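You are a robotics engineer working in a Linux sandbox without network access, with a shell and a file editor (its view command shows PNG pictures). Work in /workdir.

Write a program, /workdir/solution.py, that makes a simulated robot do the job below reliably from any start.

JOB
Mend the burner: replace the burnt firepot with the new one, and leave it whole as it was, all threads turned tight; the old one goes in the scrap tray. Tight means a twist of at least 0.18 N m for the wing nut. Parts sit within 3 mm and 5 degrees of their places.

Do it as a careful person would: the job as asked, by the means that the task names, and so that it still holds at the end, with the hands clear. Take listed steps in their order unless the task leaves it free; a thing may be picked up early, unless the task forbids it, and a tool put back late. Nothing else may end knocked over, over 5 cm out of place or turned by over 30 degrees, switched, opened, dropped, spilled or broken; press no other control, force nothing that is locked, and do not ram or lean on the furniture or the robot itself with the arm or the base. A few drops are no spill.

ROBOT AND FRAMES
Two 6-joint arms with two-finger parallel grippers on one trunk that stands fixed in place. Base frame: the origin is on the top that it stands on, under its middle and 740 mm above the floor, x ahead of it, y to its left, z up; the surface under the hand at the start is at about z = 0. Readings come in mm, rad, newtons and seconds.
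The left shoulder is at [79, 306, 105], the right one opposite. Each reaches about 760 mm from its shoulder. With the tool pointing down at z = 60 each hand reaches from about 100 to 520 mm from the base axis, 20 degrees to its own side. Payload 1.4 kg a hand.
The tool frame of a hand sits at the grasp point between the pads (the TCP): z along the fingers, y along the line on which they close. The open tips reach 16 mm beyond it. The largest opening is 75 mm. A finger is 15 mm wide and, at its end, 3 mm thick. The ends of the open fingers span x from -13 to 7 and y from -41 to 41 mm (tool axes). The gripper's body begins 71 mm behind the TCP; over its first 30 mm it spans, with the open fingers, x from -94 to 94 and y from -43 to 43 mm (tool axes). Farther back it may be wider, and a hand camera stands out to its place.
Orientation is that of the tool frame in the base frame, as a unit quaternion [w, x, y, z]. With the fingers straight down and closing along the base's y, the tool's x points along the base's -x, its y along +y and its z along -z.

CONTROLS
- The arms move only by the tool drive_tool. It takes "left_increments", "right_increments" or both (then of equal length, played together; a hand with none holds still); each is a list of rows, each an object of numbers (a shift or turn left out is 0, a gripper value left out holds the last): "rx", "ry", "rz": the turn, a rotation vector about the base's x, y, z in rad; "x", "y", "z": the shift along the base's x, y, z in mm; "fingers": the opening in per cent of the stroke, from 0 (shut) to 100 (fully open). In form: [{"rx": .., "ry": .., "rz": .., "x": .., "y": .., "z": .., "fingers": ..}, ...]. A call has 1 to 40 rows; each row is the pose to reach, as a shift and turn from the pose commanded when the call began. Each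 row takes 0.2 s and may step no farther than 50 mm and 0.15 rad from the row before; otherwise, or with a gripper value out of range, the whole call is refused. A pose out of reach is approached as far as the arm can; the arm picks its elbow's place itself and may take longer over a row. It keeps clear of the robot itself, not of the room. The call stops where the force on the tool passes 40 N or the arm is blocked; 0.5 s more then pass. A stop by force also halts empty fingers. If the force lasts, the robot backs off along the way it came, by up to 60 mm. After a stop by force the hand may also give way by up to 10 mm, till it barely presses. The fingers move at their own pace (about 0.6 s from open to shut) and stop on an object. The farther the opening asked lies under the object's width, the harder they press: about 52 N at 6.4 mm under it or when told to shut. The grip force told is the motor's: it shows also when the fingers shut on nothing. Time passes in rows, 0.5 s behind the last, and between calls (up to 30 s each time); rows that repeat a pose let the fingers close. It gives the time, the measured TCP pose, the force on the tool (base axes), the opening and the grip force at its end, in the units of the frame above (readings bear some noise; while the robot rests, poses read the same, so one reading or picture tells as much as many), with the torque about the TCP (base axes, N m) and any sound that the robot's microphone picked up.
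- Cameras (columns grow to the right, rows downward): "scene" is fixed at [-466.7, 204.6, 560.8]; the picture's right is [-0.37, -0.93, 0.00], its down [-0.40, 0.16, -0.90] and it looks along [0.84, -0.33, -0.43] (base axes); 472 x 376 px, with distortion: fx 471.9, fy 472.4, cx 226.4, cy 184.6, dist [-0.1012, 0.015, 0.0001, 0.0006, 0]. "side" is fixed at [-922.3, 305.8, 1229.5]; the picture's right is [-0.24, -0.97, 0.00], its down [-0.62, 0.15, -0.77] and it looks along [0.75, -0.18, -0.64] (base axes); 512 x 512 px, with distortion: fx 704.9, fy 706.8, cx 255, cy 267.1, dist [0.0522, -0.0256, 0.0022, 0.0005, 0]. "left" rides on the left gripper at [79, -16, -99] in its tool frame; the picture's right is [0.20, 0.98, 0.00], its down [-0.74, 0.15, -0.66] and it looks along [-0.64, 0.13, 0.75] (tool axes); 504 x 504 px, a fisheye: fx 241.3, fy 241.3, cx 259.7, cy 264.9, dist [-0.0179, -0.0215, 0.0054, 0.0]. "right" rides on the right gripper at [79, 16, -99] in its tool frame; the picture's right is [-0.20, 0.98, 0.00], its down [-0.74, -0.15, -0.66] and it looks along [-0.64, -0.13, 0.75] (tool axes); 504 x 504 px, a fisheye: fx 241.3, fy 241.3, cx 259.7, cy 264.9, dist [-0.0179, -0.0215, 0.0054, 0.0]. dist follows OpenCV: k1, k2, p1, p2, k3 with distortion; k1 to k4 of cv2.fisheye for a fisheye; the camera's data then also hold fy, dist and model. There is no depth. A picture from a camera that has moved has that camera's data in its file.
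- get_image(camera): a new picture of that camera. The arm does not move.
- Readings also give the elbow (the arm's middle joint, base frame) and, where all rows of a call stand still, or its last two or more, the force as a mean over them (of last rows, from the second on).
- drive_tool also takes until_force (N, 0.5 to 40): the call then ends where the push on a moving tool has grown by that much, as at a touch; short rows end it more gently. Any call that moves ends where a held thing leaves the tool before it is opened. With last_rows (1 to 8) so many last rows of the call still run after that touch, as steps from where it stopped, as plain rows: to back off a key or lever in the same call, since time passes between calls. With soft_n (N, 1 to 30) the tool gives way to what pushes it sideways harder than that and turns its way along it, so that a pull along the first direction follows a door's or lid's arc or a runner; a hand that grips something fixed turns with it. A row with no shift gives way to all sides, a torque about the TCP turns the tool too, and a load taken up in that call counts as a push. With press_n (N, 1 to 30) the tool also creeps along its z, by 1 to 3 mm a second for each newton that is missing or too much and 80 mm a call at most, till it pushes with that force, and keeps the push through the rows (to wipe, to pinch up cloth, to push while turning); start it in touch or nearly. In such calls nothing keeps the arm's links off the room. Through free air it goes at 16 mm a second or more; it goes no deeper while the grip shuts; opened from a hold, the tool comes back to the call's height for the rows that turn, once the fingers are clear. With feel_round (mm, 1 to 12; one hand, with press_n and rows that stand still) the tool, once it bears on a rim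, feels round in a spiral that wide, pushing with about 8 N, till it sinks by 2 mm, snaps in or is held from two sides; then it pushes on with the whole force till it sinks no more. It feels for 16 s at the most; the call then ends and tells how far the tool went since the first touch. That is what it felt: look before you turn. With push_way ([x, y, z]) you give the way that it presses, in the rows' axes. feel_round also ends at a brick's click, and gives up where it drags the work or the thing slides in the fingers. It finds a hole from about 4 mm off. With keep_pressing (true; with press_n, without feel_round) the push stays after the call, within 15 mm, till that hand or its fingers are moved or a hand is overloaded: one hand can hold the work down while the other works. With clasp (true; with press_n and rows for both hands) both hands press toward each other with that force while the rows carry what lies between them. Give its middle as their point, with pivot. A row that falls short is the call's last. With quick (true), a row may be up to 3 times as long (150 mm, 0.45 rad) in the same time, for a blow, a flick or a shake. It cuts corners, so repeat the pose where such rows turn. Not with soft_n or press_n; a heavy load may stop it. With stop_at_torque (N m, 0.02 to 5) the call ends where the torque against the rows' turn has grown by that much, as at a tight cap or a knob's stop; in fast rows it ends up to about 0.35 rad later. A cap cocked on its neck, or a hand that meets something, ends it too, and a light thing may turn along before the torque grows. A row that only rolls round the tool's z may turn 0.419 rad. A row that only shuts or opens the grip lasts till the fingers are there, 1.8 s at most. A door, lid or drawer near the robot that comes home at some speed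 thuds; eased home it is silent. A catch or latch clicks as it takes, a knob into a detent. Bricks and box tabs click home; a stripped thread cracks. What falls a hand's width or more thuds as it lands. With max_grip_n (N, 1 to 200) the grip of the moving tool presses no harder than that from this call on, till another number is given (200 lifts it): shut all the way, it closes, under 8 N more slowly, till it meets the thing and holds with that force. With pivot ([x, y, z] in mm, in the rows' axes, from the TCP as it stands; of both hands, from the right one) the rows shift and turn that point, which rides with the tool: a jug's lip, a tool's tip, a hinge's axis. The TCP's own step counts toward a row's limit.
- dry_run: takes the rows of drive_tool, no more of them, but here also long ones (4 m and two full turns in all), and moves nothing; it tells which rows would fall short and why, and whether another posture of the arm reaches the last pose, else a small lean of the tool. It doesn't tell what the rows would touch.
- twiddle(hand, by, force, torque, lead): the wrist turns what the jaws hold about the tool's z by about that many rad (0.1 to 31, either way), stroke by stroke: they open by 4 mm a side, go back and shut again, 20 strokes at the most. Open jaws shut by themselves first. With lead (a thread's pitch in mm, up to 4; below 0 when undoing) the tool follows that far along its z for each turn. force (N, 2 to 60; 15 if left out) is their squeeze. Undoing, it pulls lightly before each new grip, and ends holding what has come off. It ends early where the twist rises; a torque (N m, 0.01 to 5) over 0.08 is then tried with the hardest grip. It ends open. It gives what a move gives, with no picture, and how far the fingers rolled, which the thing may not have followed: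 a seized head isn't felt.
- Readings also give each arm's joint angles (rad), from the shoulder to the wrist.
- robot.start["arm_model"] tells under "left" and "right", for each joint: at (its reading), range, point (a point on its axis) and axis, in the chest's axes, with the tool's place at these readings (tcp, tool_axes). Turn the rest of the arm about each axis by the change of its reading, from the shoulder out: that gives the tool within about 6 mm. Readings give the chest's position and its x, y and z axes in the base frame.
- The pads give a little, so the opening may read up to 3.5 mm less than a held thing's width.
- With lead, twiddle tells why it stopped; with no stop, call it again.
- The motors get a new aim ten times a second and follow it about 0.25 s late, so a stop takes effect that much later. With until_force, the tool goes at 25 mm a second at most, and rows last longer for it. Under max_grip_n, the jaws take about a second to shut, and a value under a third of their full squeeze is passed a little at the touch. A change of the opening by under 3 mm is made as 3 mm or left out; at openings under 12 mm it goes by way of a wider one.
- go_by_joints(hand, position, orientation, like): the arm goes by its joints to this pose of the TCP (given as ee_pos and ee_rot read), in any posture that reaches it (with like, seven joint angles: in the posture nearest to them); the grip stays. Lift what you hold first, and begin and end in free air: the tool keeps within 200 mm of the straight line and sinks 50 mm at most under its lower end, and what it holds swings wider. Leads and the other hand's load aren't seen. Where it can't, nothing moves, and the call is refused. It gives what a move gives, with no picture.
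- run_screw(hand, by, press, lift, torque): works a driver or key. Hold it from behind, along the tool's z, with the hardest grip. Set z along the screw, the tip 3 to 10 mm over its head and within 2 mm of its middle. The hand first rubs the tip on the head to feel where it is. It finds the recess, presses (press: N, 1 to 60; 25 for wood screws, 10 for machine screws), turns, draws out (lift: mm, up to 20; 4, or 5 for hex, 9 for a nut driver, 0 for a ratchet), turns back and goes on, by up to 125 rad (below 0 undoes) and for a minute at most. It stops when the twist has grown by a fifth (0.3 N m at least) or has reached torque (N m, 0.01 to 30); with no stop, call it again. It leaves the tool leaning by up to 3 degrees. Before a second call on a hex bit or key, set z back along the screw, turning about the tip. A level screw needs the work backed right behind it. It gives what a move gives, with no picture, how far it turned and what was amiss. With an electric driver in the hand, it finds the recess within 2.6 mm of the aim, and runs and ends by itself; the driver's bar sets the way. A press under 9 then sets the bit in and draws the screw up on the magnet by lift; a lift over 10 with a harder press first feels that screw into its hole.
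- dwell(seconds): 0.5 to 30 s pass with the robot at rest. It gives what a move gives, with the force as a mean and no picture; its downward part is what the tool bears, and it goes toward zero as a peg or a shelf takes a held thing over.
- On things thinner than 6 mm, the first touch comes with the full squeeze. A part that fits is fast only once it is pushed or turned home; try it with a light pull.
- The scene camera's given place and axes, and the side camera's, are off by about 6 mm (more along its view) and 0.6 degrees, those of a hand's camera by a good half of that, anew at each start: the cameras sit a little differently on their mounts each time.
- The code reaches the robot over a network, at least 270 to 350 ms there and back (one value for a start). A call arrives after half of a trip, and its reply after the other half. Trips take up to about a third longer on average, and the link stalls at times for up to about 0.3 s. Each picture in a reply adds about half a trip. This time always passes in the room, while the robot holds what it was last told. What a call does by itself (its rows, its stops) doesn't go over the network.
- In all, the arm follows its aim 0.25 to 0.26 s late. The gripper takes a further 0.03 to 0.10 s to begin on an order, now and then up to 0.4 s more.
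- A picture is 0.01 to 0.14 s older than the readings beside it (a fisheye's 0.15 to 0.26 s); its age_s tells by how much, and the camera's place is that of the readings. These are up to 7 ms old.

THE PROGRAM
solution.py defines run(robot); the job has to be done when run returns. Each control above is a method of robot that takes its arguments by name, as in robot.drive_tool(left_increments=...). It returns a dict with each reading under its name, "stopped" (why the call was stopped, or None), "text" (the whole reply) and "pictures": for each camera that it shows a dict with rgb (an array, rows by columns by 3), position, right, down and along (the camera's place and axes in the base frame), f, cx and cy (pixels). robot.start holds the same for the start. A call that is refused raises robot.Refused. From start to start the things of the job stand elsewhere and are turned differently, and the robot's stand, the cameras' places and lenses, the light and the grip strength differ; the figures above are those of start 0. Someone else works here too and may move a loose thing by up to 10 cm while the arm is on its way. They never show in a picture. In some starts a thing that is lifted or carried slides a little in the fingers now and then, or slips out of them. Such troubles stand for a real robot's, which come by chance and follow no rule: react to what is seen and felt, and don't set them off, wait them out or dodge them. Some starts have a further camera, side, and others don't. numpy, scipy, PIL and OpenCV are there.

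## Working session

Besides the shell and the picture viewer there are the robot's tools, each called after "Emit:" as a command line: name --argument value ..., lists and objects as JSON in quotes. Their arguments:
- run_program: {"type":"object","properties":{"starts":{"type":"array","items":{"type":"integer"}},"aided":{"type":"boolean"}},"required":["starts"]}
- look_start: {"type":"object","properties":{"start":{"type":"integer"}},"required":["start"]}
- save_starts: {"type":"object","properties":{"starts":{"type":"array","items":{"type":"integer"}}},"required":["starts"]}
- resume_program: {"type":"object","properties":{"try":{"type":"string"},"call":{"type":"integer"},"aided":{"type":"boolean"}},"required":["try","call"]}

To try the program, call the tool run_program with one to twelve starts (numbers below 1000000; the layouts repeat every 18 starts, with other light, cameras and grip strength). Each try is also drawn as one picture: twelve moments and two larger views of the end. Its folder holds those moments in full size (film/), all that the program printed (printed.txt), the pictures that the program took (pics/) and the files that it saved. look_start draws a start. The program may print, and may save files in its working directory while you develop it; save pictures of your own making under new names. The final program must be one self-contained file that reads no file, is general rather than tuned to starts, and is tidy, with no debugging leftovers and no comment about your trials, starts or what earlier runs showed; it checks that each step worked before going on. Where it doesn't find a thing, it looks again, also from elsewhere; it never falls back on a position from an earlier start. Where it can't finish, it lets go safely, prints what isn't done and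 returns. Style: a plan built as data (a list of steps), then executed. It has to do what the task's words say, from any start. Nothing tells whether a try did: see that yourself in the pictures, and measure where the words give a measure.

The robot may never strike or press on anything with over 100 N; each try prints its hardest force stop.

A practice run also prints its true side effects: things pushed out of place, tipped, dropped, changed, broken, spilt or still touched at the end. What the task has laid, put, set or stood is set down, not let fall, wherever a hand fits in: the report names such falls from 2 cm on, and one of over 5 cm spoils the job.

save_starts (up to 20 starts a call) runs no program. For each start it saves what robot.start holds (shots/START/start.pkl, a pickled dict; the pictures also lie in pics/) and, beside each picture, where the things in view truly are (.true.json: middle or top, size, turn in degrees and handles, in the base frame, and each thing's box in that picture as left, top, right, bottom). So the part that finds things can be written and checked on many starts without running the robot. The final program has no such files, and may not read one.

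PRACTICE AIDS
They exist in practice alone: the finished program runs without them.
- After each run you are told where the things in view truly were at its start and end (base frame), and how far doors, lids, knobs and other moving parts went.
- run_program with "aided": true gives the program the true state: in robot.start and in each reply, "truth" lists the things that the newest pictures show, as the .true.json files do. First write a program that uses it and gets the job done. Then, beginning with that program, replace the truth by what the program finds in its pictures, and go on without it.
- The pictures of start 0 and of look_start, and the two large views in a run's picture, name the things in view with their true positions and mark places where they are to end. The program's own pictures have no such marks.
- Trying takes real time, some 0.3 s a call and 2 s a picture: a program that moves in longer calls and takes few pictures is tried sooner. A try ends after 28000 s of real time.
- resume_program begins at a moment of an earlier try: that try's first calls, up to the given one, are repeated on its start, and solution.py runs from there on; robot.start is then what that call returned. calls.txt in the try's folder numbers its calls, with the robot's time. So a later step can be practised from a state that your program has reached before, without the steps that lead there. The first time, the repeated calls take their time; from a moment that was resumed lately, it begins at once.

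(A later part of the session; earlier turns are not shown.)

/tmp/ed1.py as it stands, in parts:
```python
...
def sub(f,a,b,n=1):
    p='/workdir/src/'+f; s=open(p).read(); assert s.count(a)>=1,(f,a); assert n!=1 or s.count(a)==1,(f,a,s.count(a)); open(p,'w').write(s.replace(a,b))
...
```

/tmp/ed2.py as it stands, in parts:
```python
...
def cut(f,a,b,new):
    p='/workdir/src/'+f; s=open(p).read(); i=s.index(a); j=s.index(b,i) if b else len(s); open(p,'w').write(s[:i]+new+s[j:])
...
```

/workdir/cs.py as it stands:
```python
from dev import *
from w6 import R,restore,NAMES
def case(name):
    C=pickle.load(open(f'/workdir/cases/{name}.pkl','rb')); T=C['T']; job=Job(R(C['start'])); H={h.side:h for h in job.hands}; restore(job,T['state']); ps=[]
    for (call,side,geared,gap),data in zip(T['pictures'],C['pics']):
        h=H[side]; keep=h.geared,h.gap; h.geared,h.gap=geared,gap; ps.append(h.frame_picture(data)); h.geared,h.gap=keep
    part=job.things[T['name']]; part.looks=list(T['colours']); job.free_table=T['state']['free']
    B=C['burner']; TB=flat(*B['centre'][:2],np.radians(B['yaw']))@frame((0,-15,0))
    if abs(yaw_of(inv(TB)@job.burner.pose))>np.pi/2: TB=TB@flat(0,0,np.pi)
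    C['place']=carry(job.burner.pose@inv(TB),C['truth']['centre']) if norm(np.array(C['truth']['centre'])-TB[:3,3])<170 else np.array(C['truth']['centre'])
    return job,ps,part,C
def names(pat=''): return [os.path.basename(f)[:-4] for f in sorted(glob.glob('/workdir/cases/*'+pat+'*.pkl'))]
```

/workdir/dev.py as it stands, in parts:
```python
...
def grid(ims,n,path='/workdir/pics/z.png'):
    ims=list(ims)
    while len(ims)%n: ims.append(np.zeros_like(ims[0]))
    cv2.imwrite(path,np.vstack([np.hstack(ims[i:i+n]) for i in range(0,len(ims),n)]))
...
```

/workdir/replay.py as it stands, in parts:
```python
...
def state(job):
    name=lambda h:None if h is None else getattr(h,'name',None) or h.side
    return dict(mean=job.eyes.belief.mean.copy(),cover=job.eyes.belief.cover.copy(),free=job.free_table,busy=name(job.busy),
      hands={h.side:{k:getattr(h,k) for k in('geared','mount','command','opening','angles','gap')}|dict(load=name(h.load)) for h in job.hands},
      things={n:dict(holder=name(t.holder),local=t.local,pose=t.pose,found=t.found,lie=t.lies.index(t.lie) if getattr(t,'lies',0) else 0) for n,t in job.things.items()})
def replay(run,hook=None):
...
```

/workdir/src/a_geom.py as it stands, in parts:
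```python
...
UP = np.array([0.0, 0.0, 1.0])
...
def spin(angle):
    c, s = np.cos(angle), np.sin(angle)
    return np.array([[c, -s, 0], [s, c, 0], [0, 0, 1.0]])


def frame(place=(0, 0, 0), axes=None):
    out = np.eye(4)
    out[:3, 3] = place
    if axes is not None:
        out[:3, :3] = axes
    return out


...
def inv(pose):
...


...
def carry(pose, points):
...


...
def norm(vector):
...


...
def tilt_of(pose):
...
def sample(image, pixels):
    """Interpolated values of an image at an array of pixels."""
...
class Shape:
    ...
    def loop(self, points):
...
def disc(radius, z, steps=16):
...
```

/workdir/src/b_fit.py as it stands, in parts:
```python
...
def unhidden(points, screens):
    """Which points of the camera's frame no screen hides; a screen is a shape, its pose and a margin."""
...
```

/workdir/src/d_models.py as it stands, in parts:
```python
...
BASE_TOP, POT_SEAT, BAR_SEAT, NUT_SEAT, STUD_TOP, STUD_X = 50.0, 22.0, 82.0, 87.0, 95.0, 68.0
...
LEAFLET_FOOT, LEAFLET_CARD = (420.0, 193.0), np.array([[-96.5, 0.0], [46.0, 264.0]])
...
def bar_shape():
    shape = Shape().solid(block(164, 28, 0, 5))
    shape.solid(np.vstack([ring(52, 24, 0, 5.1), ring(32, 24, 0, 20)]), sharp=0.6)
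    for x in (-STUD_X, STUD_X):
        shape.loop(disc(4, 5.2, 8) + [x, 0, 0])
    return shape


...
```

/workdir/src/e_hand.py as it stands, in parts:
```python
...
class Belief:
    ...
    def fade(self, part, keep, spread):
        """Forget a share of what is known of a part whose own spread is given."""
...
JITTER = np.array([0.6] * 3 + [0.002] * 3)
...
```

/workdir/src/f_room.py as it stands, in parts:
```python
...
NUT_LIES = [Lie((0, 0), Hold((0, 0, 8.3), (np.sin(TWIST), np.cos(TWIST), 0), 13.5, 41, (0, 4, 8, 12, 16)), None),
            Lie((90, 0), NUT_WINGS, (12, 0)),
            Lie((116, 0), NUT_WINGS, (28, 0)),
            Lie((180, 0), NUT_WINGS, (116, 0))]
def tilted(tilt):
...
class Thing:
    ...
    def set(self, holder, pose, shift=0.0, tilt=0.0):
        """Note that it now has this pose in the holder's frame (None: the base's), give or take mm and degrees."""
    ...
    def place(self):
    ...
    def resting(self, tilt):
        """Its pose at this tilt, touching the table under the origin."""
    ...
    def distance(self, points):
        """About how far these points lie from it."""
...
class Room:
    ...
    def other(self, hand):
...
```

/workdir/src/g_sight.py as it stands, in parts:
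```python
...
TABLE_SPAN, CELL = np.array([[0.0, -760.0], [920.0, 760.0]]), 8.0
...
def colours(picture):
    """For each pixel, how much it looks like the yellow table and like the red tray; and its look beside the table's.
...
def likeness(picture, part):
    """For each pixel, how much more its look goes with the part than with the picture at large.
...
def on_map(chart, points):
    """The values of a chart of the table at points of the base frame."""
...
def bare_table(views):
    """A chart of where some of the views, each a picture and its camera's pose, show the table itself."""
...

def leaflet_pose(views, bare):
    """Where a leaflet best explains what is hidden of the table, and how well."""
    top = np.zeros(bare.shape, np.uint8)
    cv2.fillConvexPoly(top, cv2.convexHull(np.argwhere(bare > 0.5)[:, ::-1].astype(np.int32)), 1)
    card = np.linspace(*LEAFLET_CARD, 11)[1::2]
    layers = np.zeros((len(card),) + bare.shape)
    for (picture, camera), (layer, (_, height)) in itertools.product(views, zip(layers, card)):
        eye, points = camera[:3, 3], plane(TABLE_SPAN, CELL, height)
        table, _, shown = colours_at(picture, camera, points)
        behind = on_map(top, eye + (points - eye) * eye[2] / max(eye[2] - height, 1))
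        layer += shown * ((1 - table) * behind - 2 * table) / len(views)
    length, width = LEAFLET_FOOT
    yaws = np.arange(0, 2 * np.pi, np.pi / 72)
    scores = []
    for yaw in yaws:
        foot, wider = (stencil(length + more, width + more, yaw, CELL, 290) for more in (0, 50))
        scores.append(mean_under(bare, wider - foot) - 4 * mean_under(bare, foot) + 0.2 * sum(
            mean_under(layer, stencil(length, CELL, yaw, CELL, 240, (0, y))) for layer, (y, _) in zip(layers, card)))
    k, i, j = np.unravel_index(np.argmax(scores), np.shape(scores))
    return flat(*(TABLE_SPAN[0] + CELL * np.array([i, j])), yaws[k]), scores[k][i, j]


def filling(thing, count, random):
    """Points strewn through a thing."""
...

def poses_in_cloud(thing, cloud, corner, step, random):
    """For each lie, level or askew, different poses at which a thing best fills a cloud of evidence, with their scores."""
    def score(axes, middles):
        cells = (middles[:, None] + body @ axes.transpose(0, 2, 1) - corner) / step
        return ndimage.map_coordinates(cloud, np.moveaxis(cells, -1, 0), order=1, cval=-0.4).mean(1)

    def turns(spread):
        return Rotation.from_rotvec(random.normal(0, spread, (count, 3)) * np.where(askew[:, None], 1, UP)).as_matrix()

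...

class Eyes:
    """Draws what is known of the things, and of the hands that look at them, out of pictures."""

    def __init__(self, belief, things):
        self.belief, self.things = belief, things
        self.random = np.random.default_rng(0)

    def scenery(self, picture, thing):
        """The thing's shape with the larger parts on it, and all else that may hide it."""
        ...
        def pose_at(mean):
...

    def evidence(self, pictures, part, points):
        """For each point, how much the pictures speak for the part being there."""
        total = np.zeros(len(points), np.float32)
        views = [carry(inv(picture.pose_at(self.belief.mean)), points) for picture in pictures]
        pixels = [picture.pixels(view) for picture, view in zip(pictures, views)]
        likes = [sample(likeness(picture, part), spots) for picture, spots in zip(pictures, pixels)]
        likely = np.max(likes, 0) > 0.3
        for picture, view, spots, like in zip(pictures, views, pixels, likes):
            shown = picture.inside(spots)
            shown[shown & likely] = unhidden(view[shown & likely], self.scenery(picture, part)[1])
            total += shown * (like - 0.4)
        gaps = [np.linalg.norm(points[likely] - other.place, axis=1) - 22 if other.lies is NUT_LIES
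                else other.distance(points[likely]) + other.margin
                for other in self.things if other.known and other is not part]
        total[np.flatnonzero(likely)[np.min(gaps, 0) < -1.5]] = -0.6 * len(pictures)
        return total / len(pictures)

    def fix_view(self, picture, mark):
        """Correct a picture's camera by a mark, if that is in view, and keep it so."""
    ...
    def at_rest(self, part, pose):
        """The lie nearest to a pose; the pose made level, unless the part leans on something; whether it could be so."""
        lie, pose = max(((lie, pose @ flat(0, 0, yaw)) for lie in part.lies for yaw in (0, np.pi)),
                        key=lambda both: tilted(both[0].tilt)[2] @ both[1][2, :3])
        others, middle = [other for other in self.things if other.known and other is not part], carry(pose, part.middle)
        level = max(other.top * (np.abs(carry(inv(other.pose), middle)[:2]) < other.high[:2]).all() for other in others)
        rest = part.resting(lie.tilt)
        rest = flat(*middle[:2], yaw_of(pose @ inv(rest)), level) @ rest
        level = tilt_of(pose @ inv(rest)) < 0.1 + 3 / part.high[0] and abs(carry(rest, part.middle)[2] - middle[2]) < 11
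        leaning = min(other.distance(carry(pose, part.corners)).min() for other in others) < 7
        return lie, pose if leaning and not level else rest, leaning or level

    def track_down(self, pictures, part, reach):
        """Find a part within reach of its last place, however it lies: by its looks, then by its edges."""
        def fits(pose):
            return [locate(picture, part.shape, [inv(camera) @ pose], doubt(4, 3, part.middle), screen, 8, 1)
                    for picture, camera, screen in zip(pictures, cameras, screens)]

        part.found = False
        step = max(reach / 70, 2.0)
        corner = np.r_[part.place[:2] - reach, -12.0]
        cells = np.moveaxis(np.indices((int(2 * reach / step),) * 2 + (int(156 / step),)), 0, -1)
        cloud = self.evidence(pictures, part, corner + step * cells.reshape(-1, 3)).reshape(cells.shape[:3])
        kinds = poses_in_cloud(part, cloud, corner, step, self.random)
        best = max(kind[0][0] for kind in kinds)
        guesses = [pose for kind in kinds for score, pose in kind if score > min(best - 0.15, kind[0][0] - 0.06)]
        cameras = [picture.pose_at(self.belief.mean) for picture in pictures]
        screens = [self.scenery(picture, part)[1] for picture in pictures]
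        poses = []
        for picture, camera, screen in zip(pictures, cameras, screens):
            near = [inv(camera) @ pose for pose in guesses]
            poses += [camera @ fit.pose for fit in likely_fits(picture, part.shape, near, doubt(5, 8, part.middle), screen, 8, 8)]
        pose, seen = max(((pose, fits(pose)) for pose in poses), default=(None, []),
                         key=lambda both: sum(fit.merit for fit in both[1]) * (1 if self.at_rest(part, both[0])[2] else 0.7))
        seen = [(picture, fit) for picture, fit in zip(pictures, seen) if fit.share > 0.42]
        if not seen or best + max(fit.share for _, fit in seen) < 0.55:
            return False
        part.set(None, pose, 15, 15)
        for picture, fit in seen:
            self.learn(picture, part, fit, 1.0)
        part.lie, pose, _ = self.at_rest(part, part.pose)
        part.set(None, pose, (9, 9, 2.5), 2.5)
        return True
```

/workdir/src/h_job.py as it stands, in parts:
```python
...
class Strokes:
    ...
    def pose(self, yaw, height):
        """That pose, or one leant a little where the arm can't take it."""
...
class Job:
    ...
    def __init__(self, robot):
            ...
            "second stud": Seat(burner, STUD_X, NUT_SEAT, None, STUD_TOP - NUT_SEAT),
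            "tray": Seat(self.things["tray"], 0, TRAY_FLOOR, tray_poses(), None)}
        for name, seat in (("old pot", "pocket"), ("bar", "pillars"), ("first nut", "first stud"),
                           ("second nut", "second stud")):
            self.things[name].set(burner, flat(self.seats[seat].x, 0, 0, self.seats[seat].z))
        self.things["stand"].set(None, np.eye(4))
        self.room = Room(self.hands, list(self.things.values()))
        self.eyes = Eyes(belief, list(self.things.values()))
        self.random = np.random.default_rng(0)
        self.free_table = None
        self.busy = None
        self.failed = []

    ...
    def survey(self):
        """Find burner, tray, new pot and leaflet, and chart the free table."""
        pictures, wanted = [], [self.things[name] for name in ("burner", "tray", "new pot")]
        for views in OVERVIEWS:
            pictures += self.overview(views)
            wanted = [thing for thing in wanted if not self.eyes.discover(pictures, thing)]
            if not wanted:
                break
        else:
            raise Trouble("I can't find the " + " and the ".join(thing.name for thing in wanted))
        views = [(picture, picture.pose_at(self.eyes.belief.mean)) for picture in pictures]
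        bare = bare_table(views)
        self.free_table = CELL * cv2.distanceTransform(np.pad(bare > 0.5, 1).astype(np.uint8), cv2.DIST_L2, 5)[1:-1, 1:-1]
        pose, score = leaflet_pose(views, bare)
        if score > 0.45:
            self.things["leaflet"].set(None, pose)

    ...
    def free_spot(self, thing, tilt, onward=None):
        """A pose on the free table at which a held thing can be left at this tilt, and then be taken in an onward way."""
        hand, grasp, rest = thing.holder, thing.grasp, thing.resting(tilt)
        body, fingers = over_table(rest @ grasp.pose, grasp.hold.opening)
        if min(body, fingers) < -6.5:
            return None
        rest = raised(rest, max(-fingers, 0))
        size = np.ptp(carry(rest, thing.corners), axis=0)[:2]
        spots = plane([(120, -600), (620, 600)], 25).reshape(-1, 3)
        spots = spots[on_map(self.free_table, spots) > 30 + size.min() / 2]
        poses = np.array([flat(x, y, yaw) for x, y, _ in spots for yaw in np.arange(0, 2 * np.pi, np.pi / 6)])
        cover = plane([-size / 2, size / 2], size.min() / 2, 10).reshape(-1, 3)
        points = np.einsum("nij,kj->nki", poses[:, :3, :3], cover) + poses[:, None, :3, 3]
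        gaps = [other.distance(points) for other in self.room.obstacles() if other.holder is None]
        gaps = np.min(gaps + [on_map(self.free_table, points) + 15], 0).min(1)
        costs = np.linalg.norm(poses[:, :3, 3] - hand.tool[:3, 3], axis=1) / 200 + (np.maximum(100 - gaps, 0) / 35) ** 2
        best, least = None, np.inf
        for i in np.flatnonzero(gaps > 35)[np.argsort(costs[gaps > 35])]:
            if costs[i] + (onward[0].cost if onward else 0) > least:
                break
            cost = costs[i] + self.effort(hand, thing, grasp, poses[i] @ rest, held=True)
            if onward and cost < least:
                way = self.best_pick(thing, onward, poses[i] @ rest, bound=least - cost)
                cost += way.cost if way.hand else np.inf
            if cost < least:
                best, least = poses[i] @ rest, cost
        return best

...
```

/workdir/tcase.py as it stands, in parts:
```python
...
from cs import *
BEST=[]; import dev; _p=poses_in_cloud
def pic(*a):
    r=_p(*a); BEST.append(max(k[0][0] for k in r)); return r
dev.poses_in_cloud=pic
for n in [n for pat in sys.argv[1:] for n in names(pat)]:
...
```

View /workdir/pics/z.png

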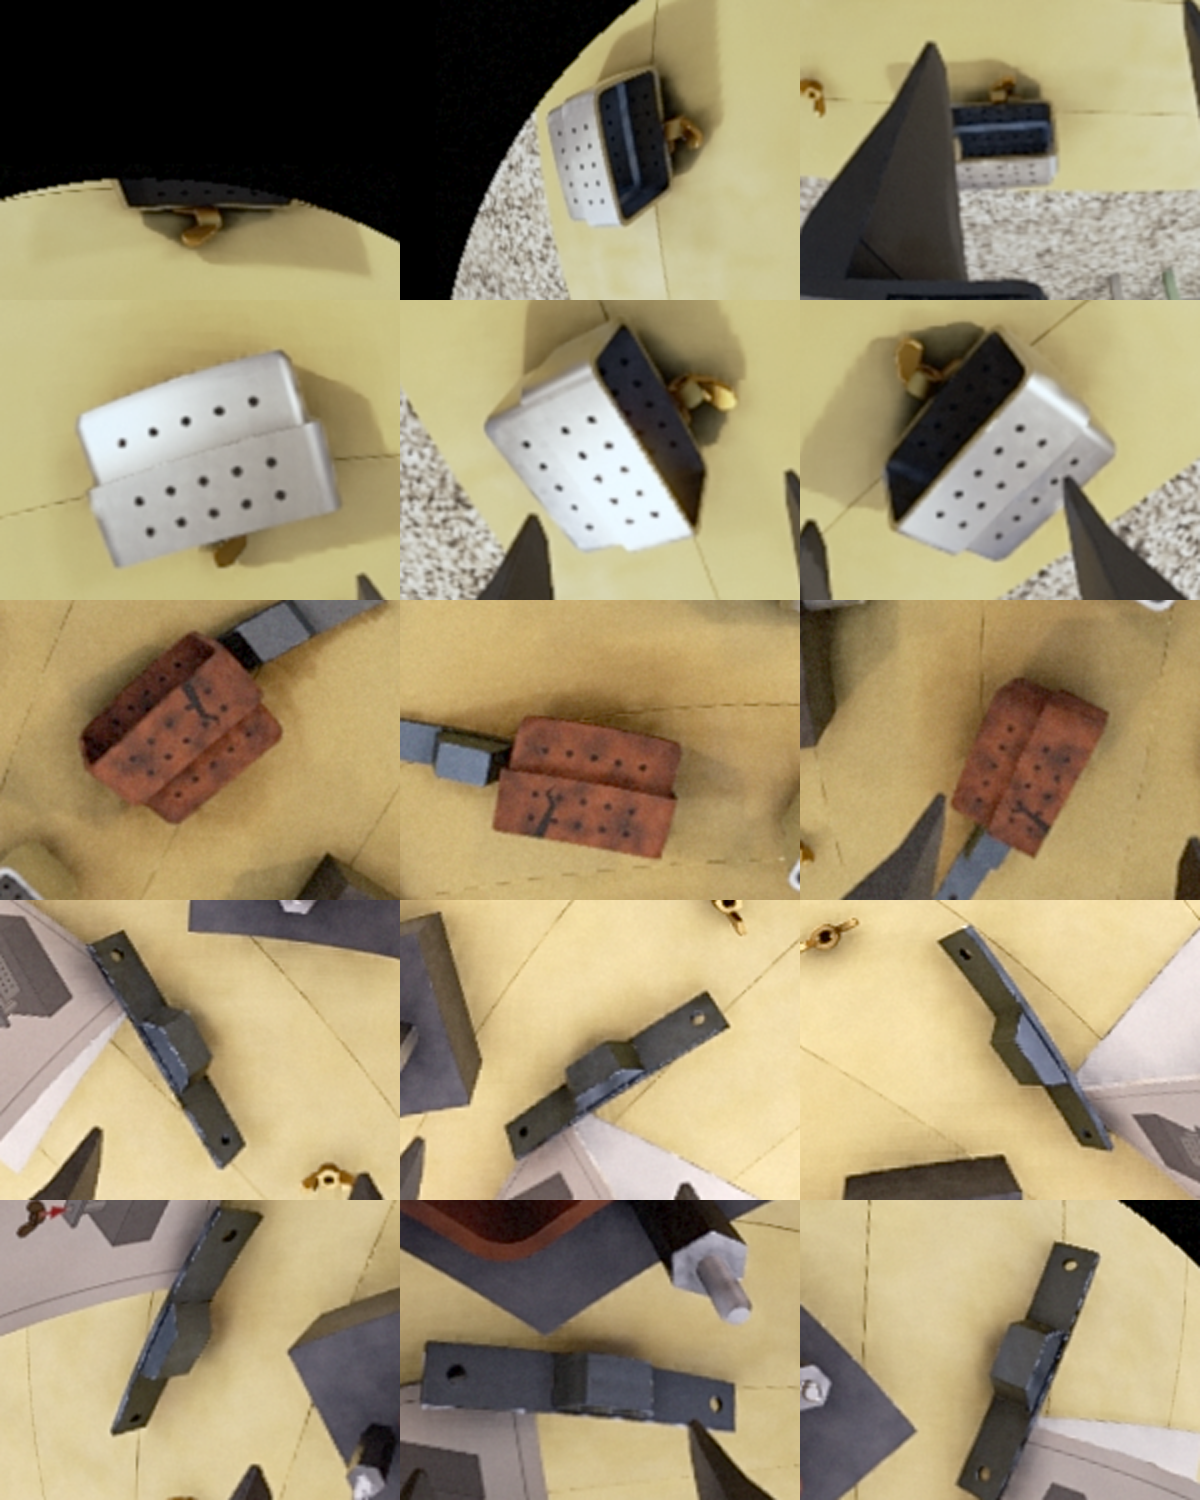

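```bash
cd /workdir && cat > /tmp/e.py <<'EOF'
import sys; sys.path.insert(0,'/tmp')
from ed1 import sub
from ed2 import cut
g='/workdir/src/g_sight.py'
sub(g,'''def leaflet_pose(views, bare):
    """Where a leaflet best explains what is hidden of the table, and how well."""
    top = np.zeros(bare.shape, np.uint8)
    cv2.fillConvexPoly(top, cv2.convexHull(np.argwhere(bare > 0.5)[:, ::-1].astype(np.int32)), 1)
    card = np.linspace(*LEAFLET_CARD, 11)[1::2]
''','''def whole_table(bare):
    """A chart of the table's top, with what things hide of it."""
    outline = cv2.convexHull(np.argwhere(bare > 0.5)[:, ::-1].astype(np.int32))
    return cv2.fillConvexPoly(np.zeros(bare.shape, np.uint8), outline, 1)


def leaflet_pose(views, bare):
    """Where a leaflet best explains what is hidden of the table, and how well."""
    top, card = whole_table(bare), np.linspace(*LEAFLET_CARD, 11)[1::2]
''')
cut(g,'def poses_in_cloud(','class Eyes:','''class Cloud:
    """Evidence for a part at each cell of a box over the table."""

    def __init__(self, part, reach, evidence, random):
        self.part, self.random = part, random
        self.corner, self.step = np.r_[part.place[:2] - reach, -12.0], max(reach / 70, 2.0)
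        cells = np.moveaxis(np.indices((int(2 * reach / self.step),) * 2 + (int(156 / self.step),)), 0, -1)
        self.values = evidence(self.corner + self.step * cells.reshape(-1, 3)).reshape(cells.shape[:3])
        self.body = filling(part, 70, random) - part.middle

    def score(self, axes, middles):
        """The mean evidence within the part, for each of these axes and places of its middle."""
        cells = (middles[..., None, :] + self.body @ np.swapaxes(axes, -1, -2) - self.corner) / self.step
        return ndimage.map_coordinates(self.values, np.moveaxis(cells, -1, 0), order=1, cval=-0.4).mean(-1)

    def poses(self, count=2400):
        """For each lie, level or askew, different poses at which the part scores best, with their scores."""
        def turns(spread):
            return Rotation.from_rotvec(random.normal(0, spread, (count, 3)) * np.where(askew[:, None], 1, UP)).as_matrix()

        part, random, askew = self.part, self.random, np.arange(count) % 2 == 1
        odds = np.maximum(ndimage.gaussian_filter(self.values, 0.2 * part.high[1] / self.step + 0.5), 0).ravel() ** 4 + 1e-30
        cells = random.choice(odds.size, count, p=odds / odds.sum())
        middles = self.corner + self.step * np.transpose(np.unravel_index(cells, self.values.shape))
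        lies = random.integers(len(part.lies), size=count)
        axes = turns(0.3) @ [spin(random.uniform(0, 2 * np.pi)) @ tilted(part.lies[i].tilt) for i in lies]
        scores = self.score(axes, middles)
        for spread in part.high[0] * np.geomspace(1, 0.06, 50):
            tries = turns(0.003 * spread) @ axes, middles + random.normal(0, 0.3 * spread, (count, 3))
            new = self.score(*tries)
            better = new > scores
            axes[better], middles[better], scores[better] = tries[0][better], tries[1][better], new[better]
        found = []
        for kind in np.unique(2 * lies + askew):
            left = np.flatnonzero(2 * lies + askew == kind)
            found.append([])
            while len(left) and len(found[-1]) < 24:
                i = left[scores[left].argmax()]
                found[-1].append((scores[i], frame(middles[i] - axes[i] @ part.middle, axes[i])))
                alike = np.einsum("nij,ij->nj", axes[left], axes[i])
                turned = 3 - np.abs(alike[:, :2]).sum(1) - alike[:, 2] > (6 / part.high[0]) ** 2
                left = left[turned | (np.linalg.norm(middles[left] - middles[i], axis=1) > 15)]
        return found


''')
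sub(g,'''        self.random = np.random.default_rng(0)

    def scenery''','''        self.random = np.random.default_rng(0)
        self.table = None

    def scenery''')
sub(g,'''    def evidence(self, pictures, part, points):
''','''    def strange(self, picture, part):
        """For each pixel, how much it shows something else where nothing known hides the table."""
        camera = picture.pose_at(self.belief.mean)
        rays = picture.rays(np.dstack(np.mgrid[:picture.height:3, :picture.width:3][::-1]) + 1)
        points = rays * camera[2, 3] / np.maximum(-rays @ camera[2, :3], 0.05)[..., None]
        screens = [(shape, place, 5) for shape, place, _ in self.scenery(picture, part)[1]]
        free = on_map(self.table, carry(camera, points)) * unhidden(points.reshape(-1, 3), screens).reshape(rays.shape[:2])
        return cv2.resize(free, (picture.width, picture.height)) * (1 - colours(picture)[0][..., 0])

    def signs(self, picture, part):
        """For each pixel, how much it speaks for the part."""
        like = likeness(picture, part)
        return like if part.lies is NUT_LIES else np.maximum(like * 0.85, self.strange(picture, part))

    def evidence(self, pictures, part, points):
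''')
sub(g,'sample(likeness(picture, part), spots)','sample(self.signs(picture, part), spots)')
cut(g,'        level = tilt_of(pose @ inv(rest)) < 0.1','    def track_down(','''        above = middle[2] - carry(rest, part.middle)[2]
        level = tilt_of(pose @ inv(rest)) < 0.1 + 3 / part.high[0] and abs(above) < 11
        gap = min(other.distance(carry(pose, part.shape.edges[:, :3])).min() for other in others)
        return lie, rest if level or (gap > 7 and above < 15) else pose, level or abs(gap) < 7

''')
cut(g,'        part.found = False\n        step = max','        best = max(kind[0][0]','''        def worth(pose, fits):
            score = cloud.score(pose[:3, :3], carry(pose, part.middle))
            return sum(fit.merit for fit in fits) * (1 if self.at_rest(part, pose)[2] else 0.7) * (1 + score - best)

        part.found = False
        cloud = Cloud(part, reach, lambda points: self.evidence(pictures, part, points), self.random)
        kinds = cloud.poses()
''')
sub(g,'''default=(None, []),
                         key=lambda both: sum(fit.merit for fit in both[1]) * (1 if self.at_rest(part, both[0])[2] else 0.7))''','''key=lambda both: worth(*both), default=(None, []))''')
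sub(g,'''        part.lie, pose, _ = self.at_rest(part, part.pose)
        part.set(None, pose, (9, 9, 2.5), 2.5)''','''        part.lie, pose, _ = self.at_rest(part, part.pose)
        level = tilt_of(pose @ inv(part.resting(part.lie.tilt))) < 0.001
        part.set(None, pose, (9, 9, 2.5), 0.8 if level else 2.5)''')
sub('/workdir/src/h_job.py','''        bare = bare_table(views)
''','''        bare = bare_table(views)
        self.eyes.table = whole_table(bare)
''')
sub('/workdir/src/d_models.py','''    for x in (-STUD_X, STUD_X):
        shape.loop(disc(4, 5.2, 8) + [x, 0, 0])''','''    for x, z in itertools.product((-STUD_X, STUD_X), (-0.2, 5.2)):
        shape.loop(disc(4, z, 8) + [x, 0, 0])''')
sub('/workdir/cs.py',"job.free_table=T['state']['free']","job.free_table=T['state']['free']; job.eyes.table=whole_table(job.free_table)")
sub('/workdir/tcase.py','''BEST=[]; import dev; _p=poses_in_cloud''','''BEST=[]; import dev; _p=Cloud.poses''')
sub('/workdir/tcase.py','dev.poses_in_cloud=pic','Cloud.poses=pic')
EOF
./py /tmp/e.py && sed -n '/def at_rest/,$p' src/g_sight.py && (./py tcase.py 014_start42 014_start46 014_start49_0[0289] > /tmp/o1 & ./py tcase.py 014_start43_0[4-9] 014_start50_0[01] > /tmp/o2; wait; cat /tmp/o1 /tmp/o2)
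```

```text
Traceback (most recent call last):
  File "/tmp/e.py", line 5, in <module>
    sub(g,'''def leaflet_pose(views, bare):
    ~~~^^^^^^^^^^^^^^^^^^^^^^^^^^^^^^^^^^^^
  File "/tmp/ed1.py", line 3, in sub
    p='/workdir/src/'+f; s=open(p).read(); assert s.count(a)>=1,(f,a); assert n!=1 or s.count(a)==1,(f,a,s.count(a)); open(p,'w').write(s.replace(a,b))
                           ~~~~^^^
FileNotFoundError: [Errno 2] No such file or directory: '/workdir/src//workdir/src/g_sight.py'
```

```bash
cd /workdir && sed -i "s#'/workdir/src/#'#g; s#'/workdir/cs.py'#'../cs.py'#; s#'/workdir/tcase.py'#'../tcase.py'#" /tmp/e.py && ./py /tmp/e.py && sed -n '/def at_rest/,$p' src/g_sight.py && (./py tcase.py 014_start42 014_start46 '014_start49_0[0289]' > /tmp/o1 & ./py tcase.py '014_start43_0[4-9]' '014_start50_0[01]' > /tmp/o2; wait; cat /tmp/o1 /tmp/o2)
```

```text
    def at_rest(self, part, pose):
        """The lie nearest to a pose; the pose made level, unless the part leans on something; whether it could be so."""
        lie, pose = max(((lie, pose @ flat(0, 0, yaw)) for lie in part.lies for yaw in (0, np.pi)),
                        key=lambda both: tilted(both[0].tilt)[2] @ both[1][2, :3])
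        others, middle = [other for other in self.things if other.known and other is not part], carry(pose, part.middle)
        level = max(other.top * (np.abs(carry(inv(other.pose), middle)[:2]) < other.high[:2]).all() for other in others)
        rest = part.resting(lie.tilt)
        rest = flat(*middle[:2], yaw_of(pose @ inv(rest)), level) @ rest
        above = middle[2] - carry(rest, part.middle)[2]
        level = tilt_of(pose @ inv(rest)) < 0.1 + 3 / part.high[0] and abs(above) < 11
        gap = min(other.distance(carry(pose, part.shape.edges[:, :3])).min() for other in others)
        return lie, rest if level or (gap > 7 and above < 15) else pose, level or abs(gap) < 7

    def track_down(self, pictures, part, reach):
        """Find a part within reach of its last place, however it lies: by its looks, then by its edges."""
        def fits(pose):
            return [locate(picture, part.shape, [inv(camera) @ pose], doubt(4, 3, part.middle), screen, 8, 1)
                    for picture, camera, screen in zip(pictures, cameras, screens)]

        def worth(pose, fits):
            score = cloud.score(pose[:3, :3], carry(pose, part.middle))
            return sum(fit.merit for fit in fits) * (1 if self.at_rest(part, pose)[2] else 0.7) * (1 + score - best)

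        part.found = False
        cloud = Cloud(part, reach, lambda points: self.evidence(pictures, part, points), self.random)
        kinds = cloud.poses()
        best = max(kind[0][0] for kind in kinds)
        guesses = [pose for kind in kinds for score, pose in kind if score > min(best - 0.15, kind[0][0] - 0.06)]
        cameras = [picture.pose_at(self.belief.mean) for picture in pictures]
        screens = [self.scenery(picture, part)[1] for picture in pictures]
        poses = []
        for picture, camera, screen in zip(pictures, cameras, screens):
            near = [inv(camera) @ pose for pose in guesses]
            poses += [camera @ fit.pose for fit in likely_fits(picture, part.shape, near, doubt(5, 8, part.middle), screen, 8, 8)]
        pose, seen = max(((pose, fits(pose)) for pose in poses), key=lambda both: worth(*both), default=(None, []))
        seen = [(picture, fit) for picture, fit in zip(pictures, seen) if fit.share > 0.42]
        if not seen or best + max(fit.share for _, fit in seen) < 0.55:
            return False
        part.set(None, pose, 15, 15)
        for picture, fit in seen:
            self.learn(picture, part, fit, 1.0)
        part.lie, pose, _ = self.at_rest(part, part.pose)
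        level = tilt_of(pose @ inv(part.resting(part.lie.tilt))) < 0.001
        part.set(None, pose, (9, 9, 2.5), 0.8 if level else 2.5)
        return True
42_00 pot 200 True d [-12  44  57] lie (0, 0) tilt 13/78 yaw 4 best 0.31
42_01 pot 50 True d [-2  0 -1] lie (81, 0) tilt 81/78 yaw 1 best 0.51
42_02 pot 420 True d [ 162 -128   -1] lie (81, 0) tilt 81/78 yaw -2 best 0.32
46_00 nut 200 True d [ -70 -274   95] lie (0, 0) tilt 1/0 yaw -28 best 0.47
46_02 pot 200 True d [15 -7  2] lie (81, 0) tilt 68/69 yaw -1 best 0.44
49_00 bar 200 True d [ 1  1 -1] lie (0, 0) tilt 0/0 yaw -2 best 0.19
49_02 bar 200 True d [ 1  1 -1] lie (180, 0) tilt 180/180 yaw -1 best 0.53
49_08 pot 200 True d [1 0 1] lie (0, 0) tilt 33/34 yaw -2 best 0.22
49_09 pot 50 True d [0 0 1] lie (0, 0) tilt 33/34 yaw -3 best 0.19
43_04 bar 200 True d [15 -3  0] lie (97, 0) tilt 62/61 yaw -0 best 0.48
43_05 bar 50 True d [ 23   2 -13] lie (180, 0) tilt 171/61 yaw -1 best 0.42
43_06 bar 200 True d [14 -3 -2] lie (97, 0) tilt 63/62 yaw -0 best 0.45
43_07 bar 50 True d [9 9 7] lie (97, 0) tilt 64/62 yaw -0 best 0.41
43_08 bar 200 True d [139 129  63] lie (97, 0) tilt 109/98 yaw 72 best 0.60
43_09 bar 50 True d [16  0  0] lie (97, 0) tilt 97/98 yaw -0 best 0.32
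50_00 bar 200 True d [0 0 1] lie (0, 0) tilt 0/0 yaw -0 best 0.26
50_01 bar 50 True d [ 0 -1  0] lie (0, 0) tilt 0/0 yaw -0 best 0.19
```

```bash
cd /workdir && cat > /tmp/v2.py <<'EOF'
import sys
from cs import *
ims=[]
for n in sys.argv[1:]:
    job,ps,part,C=case(n); part.found=False
    for p in ps[:3]: job.eyes.belief.fade(p.hand.part[12:],0,JITTER); job.eyes.fix_view(p,job.burner)
    a=[];b=[]
    for p in ps[:3]:
        s=job.eyes.strange(p,part); l=likeness(p,part)
        a.append(cv2.resize(p.rgb[:,:,::-1],(330,330),interpolation=cv2.INTER_AREA)); b.append(cv2.resize((255*np.dstack([l*0,l,s])).astype(np.uint8),(330,330),interpolation=cv2.INTER_AREA))
    ims+=[x for ab in zip(a,b) for x in ab]
grid(ims,6)
EOF
./py /tmp/v2.py 014_start42_00 014_start43_08 014_start43_05 014_start49_00
```

```text
(no output)
```

View /workdir/pics/z.png

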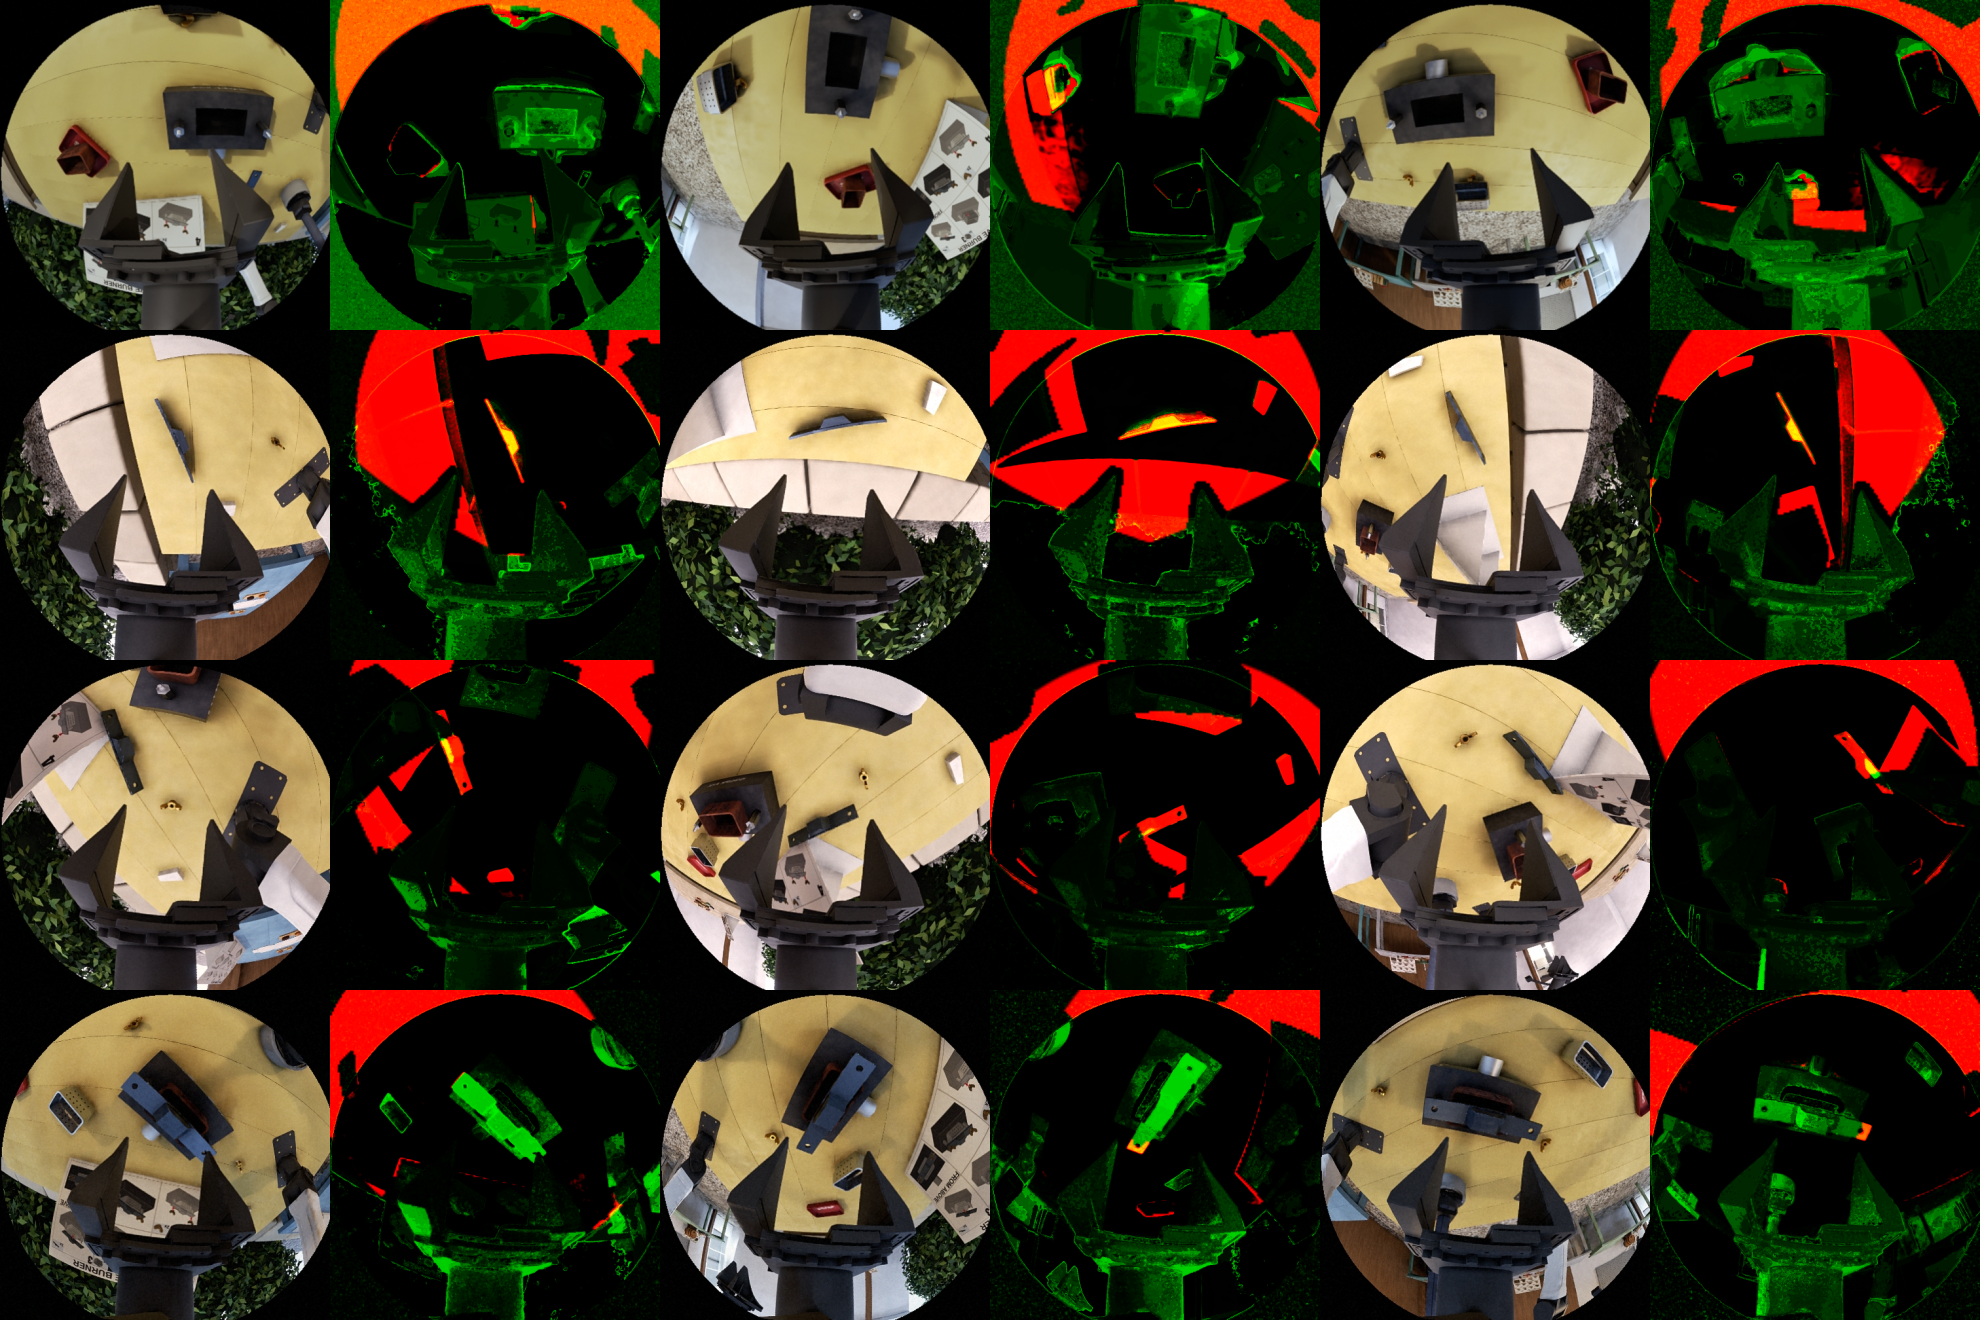

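```bash
cd /workdir && cat > /tmp/e.py <<'EOF'
import sys; sys.path.insert(0,'/tmp')
from ed1 import sub
from ed2 import cut
g='g_sight.py'
sub(g,'''def whole_table(bare):
    """A chart of the table's top, with what things hide of it."""
    outline = cv2.convexHull(np.argwhere(bare > 0.5)[:, ::-1].astype(np.int32))
    return cv2.fillConvexPoly(np.zeros(bare.shape, np.uint8), outline, 1)


def leaflet_pose(views, bare):
    """Where a leaflet best explains what is hidden of the table, and how well."""
    top, card = whole_table(bare), np.linspace(*LEAFLET_CARD, 11)[1::2]
''','''def leaflet_pose(views, bare):
    """Where a leaflet best explains what is hidden of the table, and how well."""
    top = np.zeros(bare.shape, np.uint8)
    cv2.fillConvexPoly(top, cv2.convexHull(np.argwhere(bare > 0.5)[:, ::-1].astype(np.int32)), 1)
    card = np.linspace(*LEAFLET_CARD, 11)[1::2]
''')
sub(g,'self.table = None','self.free_table = None')
sub(g,'''        free = on_map(self.table, carry(camera, points)) * unhidden(points.reshape(-1, 3), screens).reshape(rays.shape[:2])
''','''        free = on_map(self.free_table > 20, carry(camera, points))
        free[free > 0] *= unhidden(points[free > 0], screens)
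''')
sub('h_job.py','''        self.eyes.table = whole_table(bare)
''','')
sub('h_job.py','''        self.free_table = None
''','')
sub('h_job.py','self.free_table = CELL * cv2.distanceTransform(np.pad(bare > 0.5, 1).astype(np.uint8), cv2.DIST_L2, 5)[1:-1, 1:-1]','self.eyes.free_table = CELL * ndimage.distance_transform_edt(np.pad(bare > 0.5, 1))[1:-1, 1:-1]')
sub('h_job.py','on_map(self.free_table,','on_map(self.eyes.free_table,',0)
sub('../cs.py',"job.free_table=T['state']['free']; job.eyes.table=whole_table(job.free_table)","job.eyes.free_table=T['state']['free']")
sub('../w6.py',"job.free_table=","job.eyes.free_table=")
sub('../fake.py',"job.free_table=","job.eyes.free_table=")
sub('../replay.py',"free=job.free_table","free=getattr(job,'free_table',getattr(job.eyes,'free_table',None))")
EOF
./py /tmp/e.py && (./py tcase.py 014_start42 014_start46_02 '014_start49_0[08]' > /tmp/o1 & ./py tcase.py '014_start43_0[4-9]' > /tmp/o2; wait; cat /tmp/o1 /tmp/o2)
```

```text
42_00 pot 200 True d [-16  53  37] lie (81, 0) tilt 82/78 yaw 3 best 0.29
42_01 pot 50 True d [-2  0 -1] lie (81, 0) tilt 81/78 yaw 1 best 0.51
42_02 pot 420 True d [-1 -1 -1] lie (81, 0) tilt 81/78 yaw 0 best 0.29
46_02 pot 200 True d [15 -7  2] lie (81, 0) tilt 68/69 yaw -1 best 0.44
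49_00 bar 200 True d [ 1  1 -1] lie (0, 0) tilt 0/0 yaw -2 best 0.20
49_08 pot 200 True d [1 0 1] lie (0, 0) tilt 34/34 yaw -2 best 0.22
43_04 bar 200 True d [15 -3  0] lie (97, 0) tilt 62/61 yaw -0 best 0.43
43_05 bar 50 True d [19 -1 -4] lie (97, 0) tilt 97/61 yaw -1 best 0.37
43_06 bar 200 True d [14 -3 -2] lie (97, 0) tilt 63/62 yaw -0 best 0.40
43_07 bar 50 True d [9 9 7] lie (97, 0) tilt 63/62 yaw -0 best 0.37
43_08 bar 200 True d [15 -1  0] lie (97, 0) tilt 97/98 yaw -0 best 0.53
43_09 bar 50 True d [16  0  0] lie (97, 0) tilt 97/98 yaw -0 best 0.31
```

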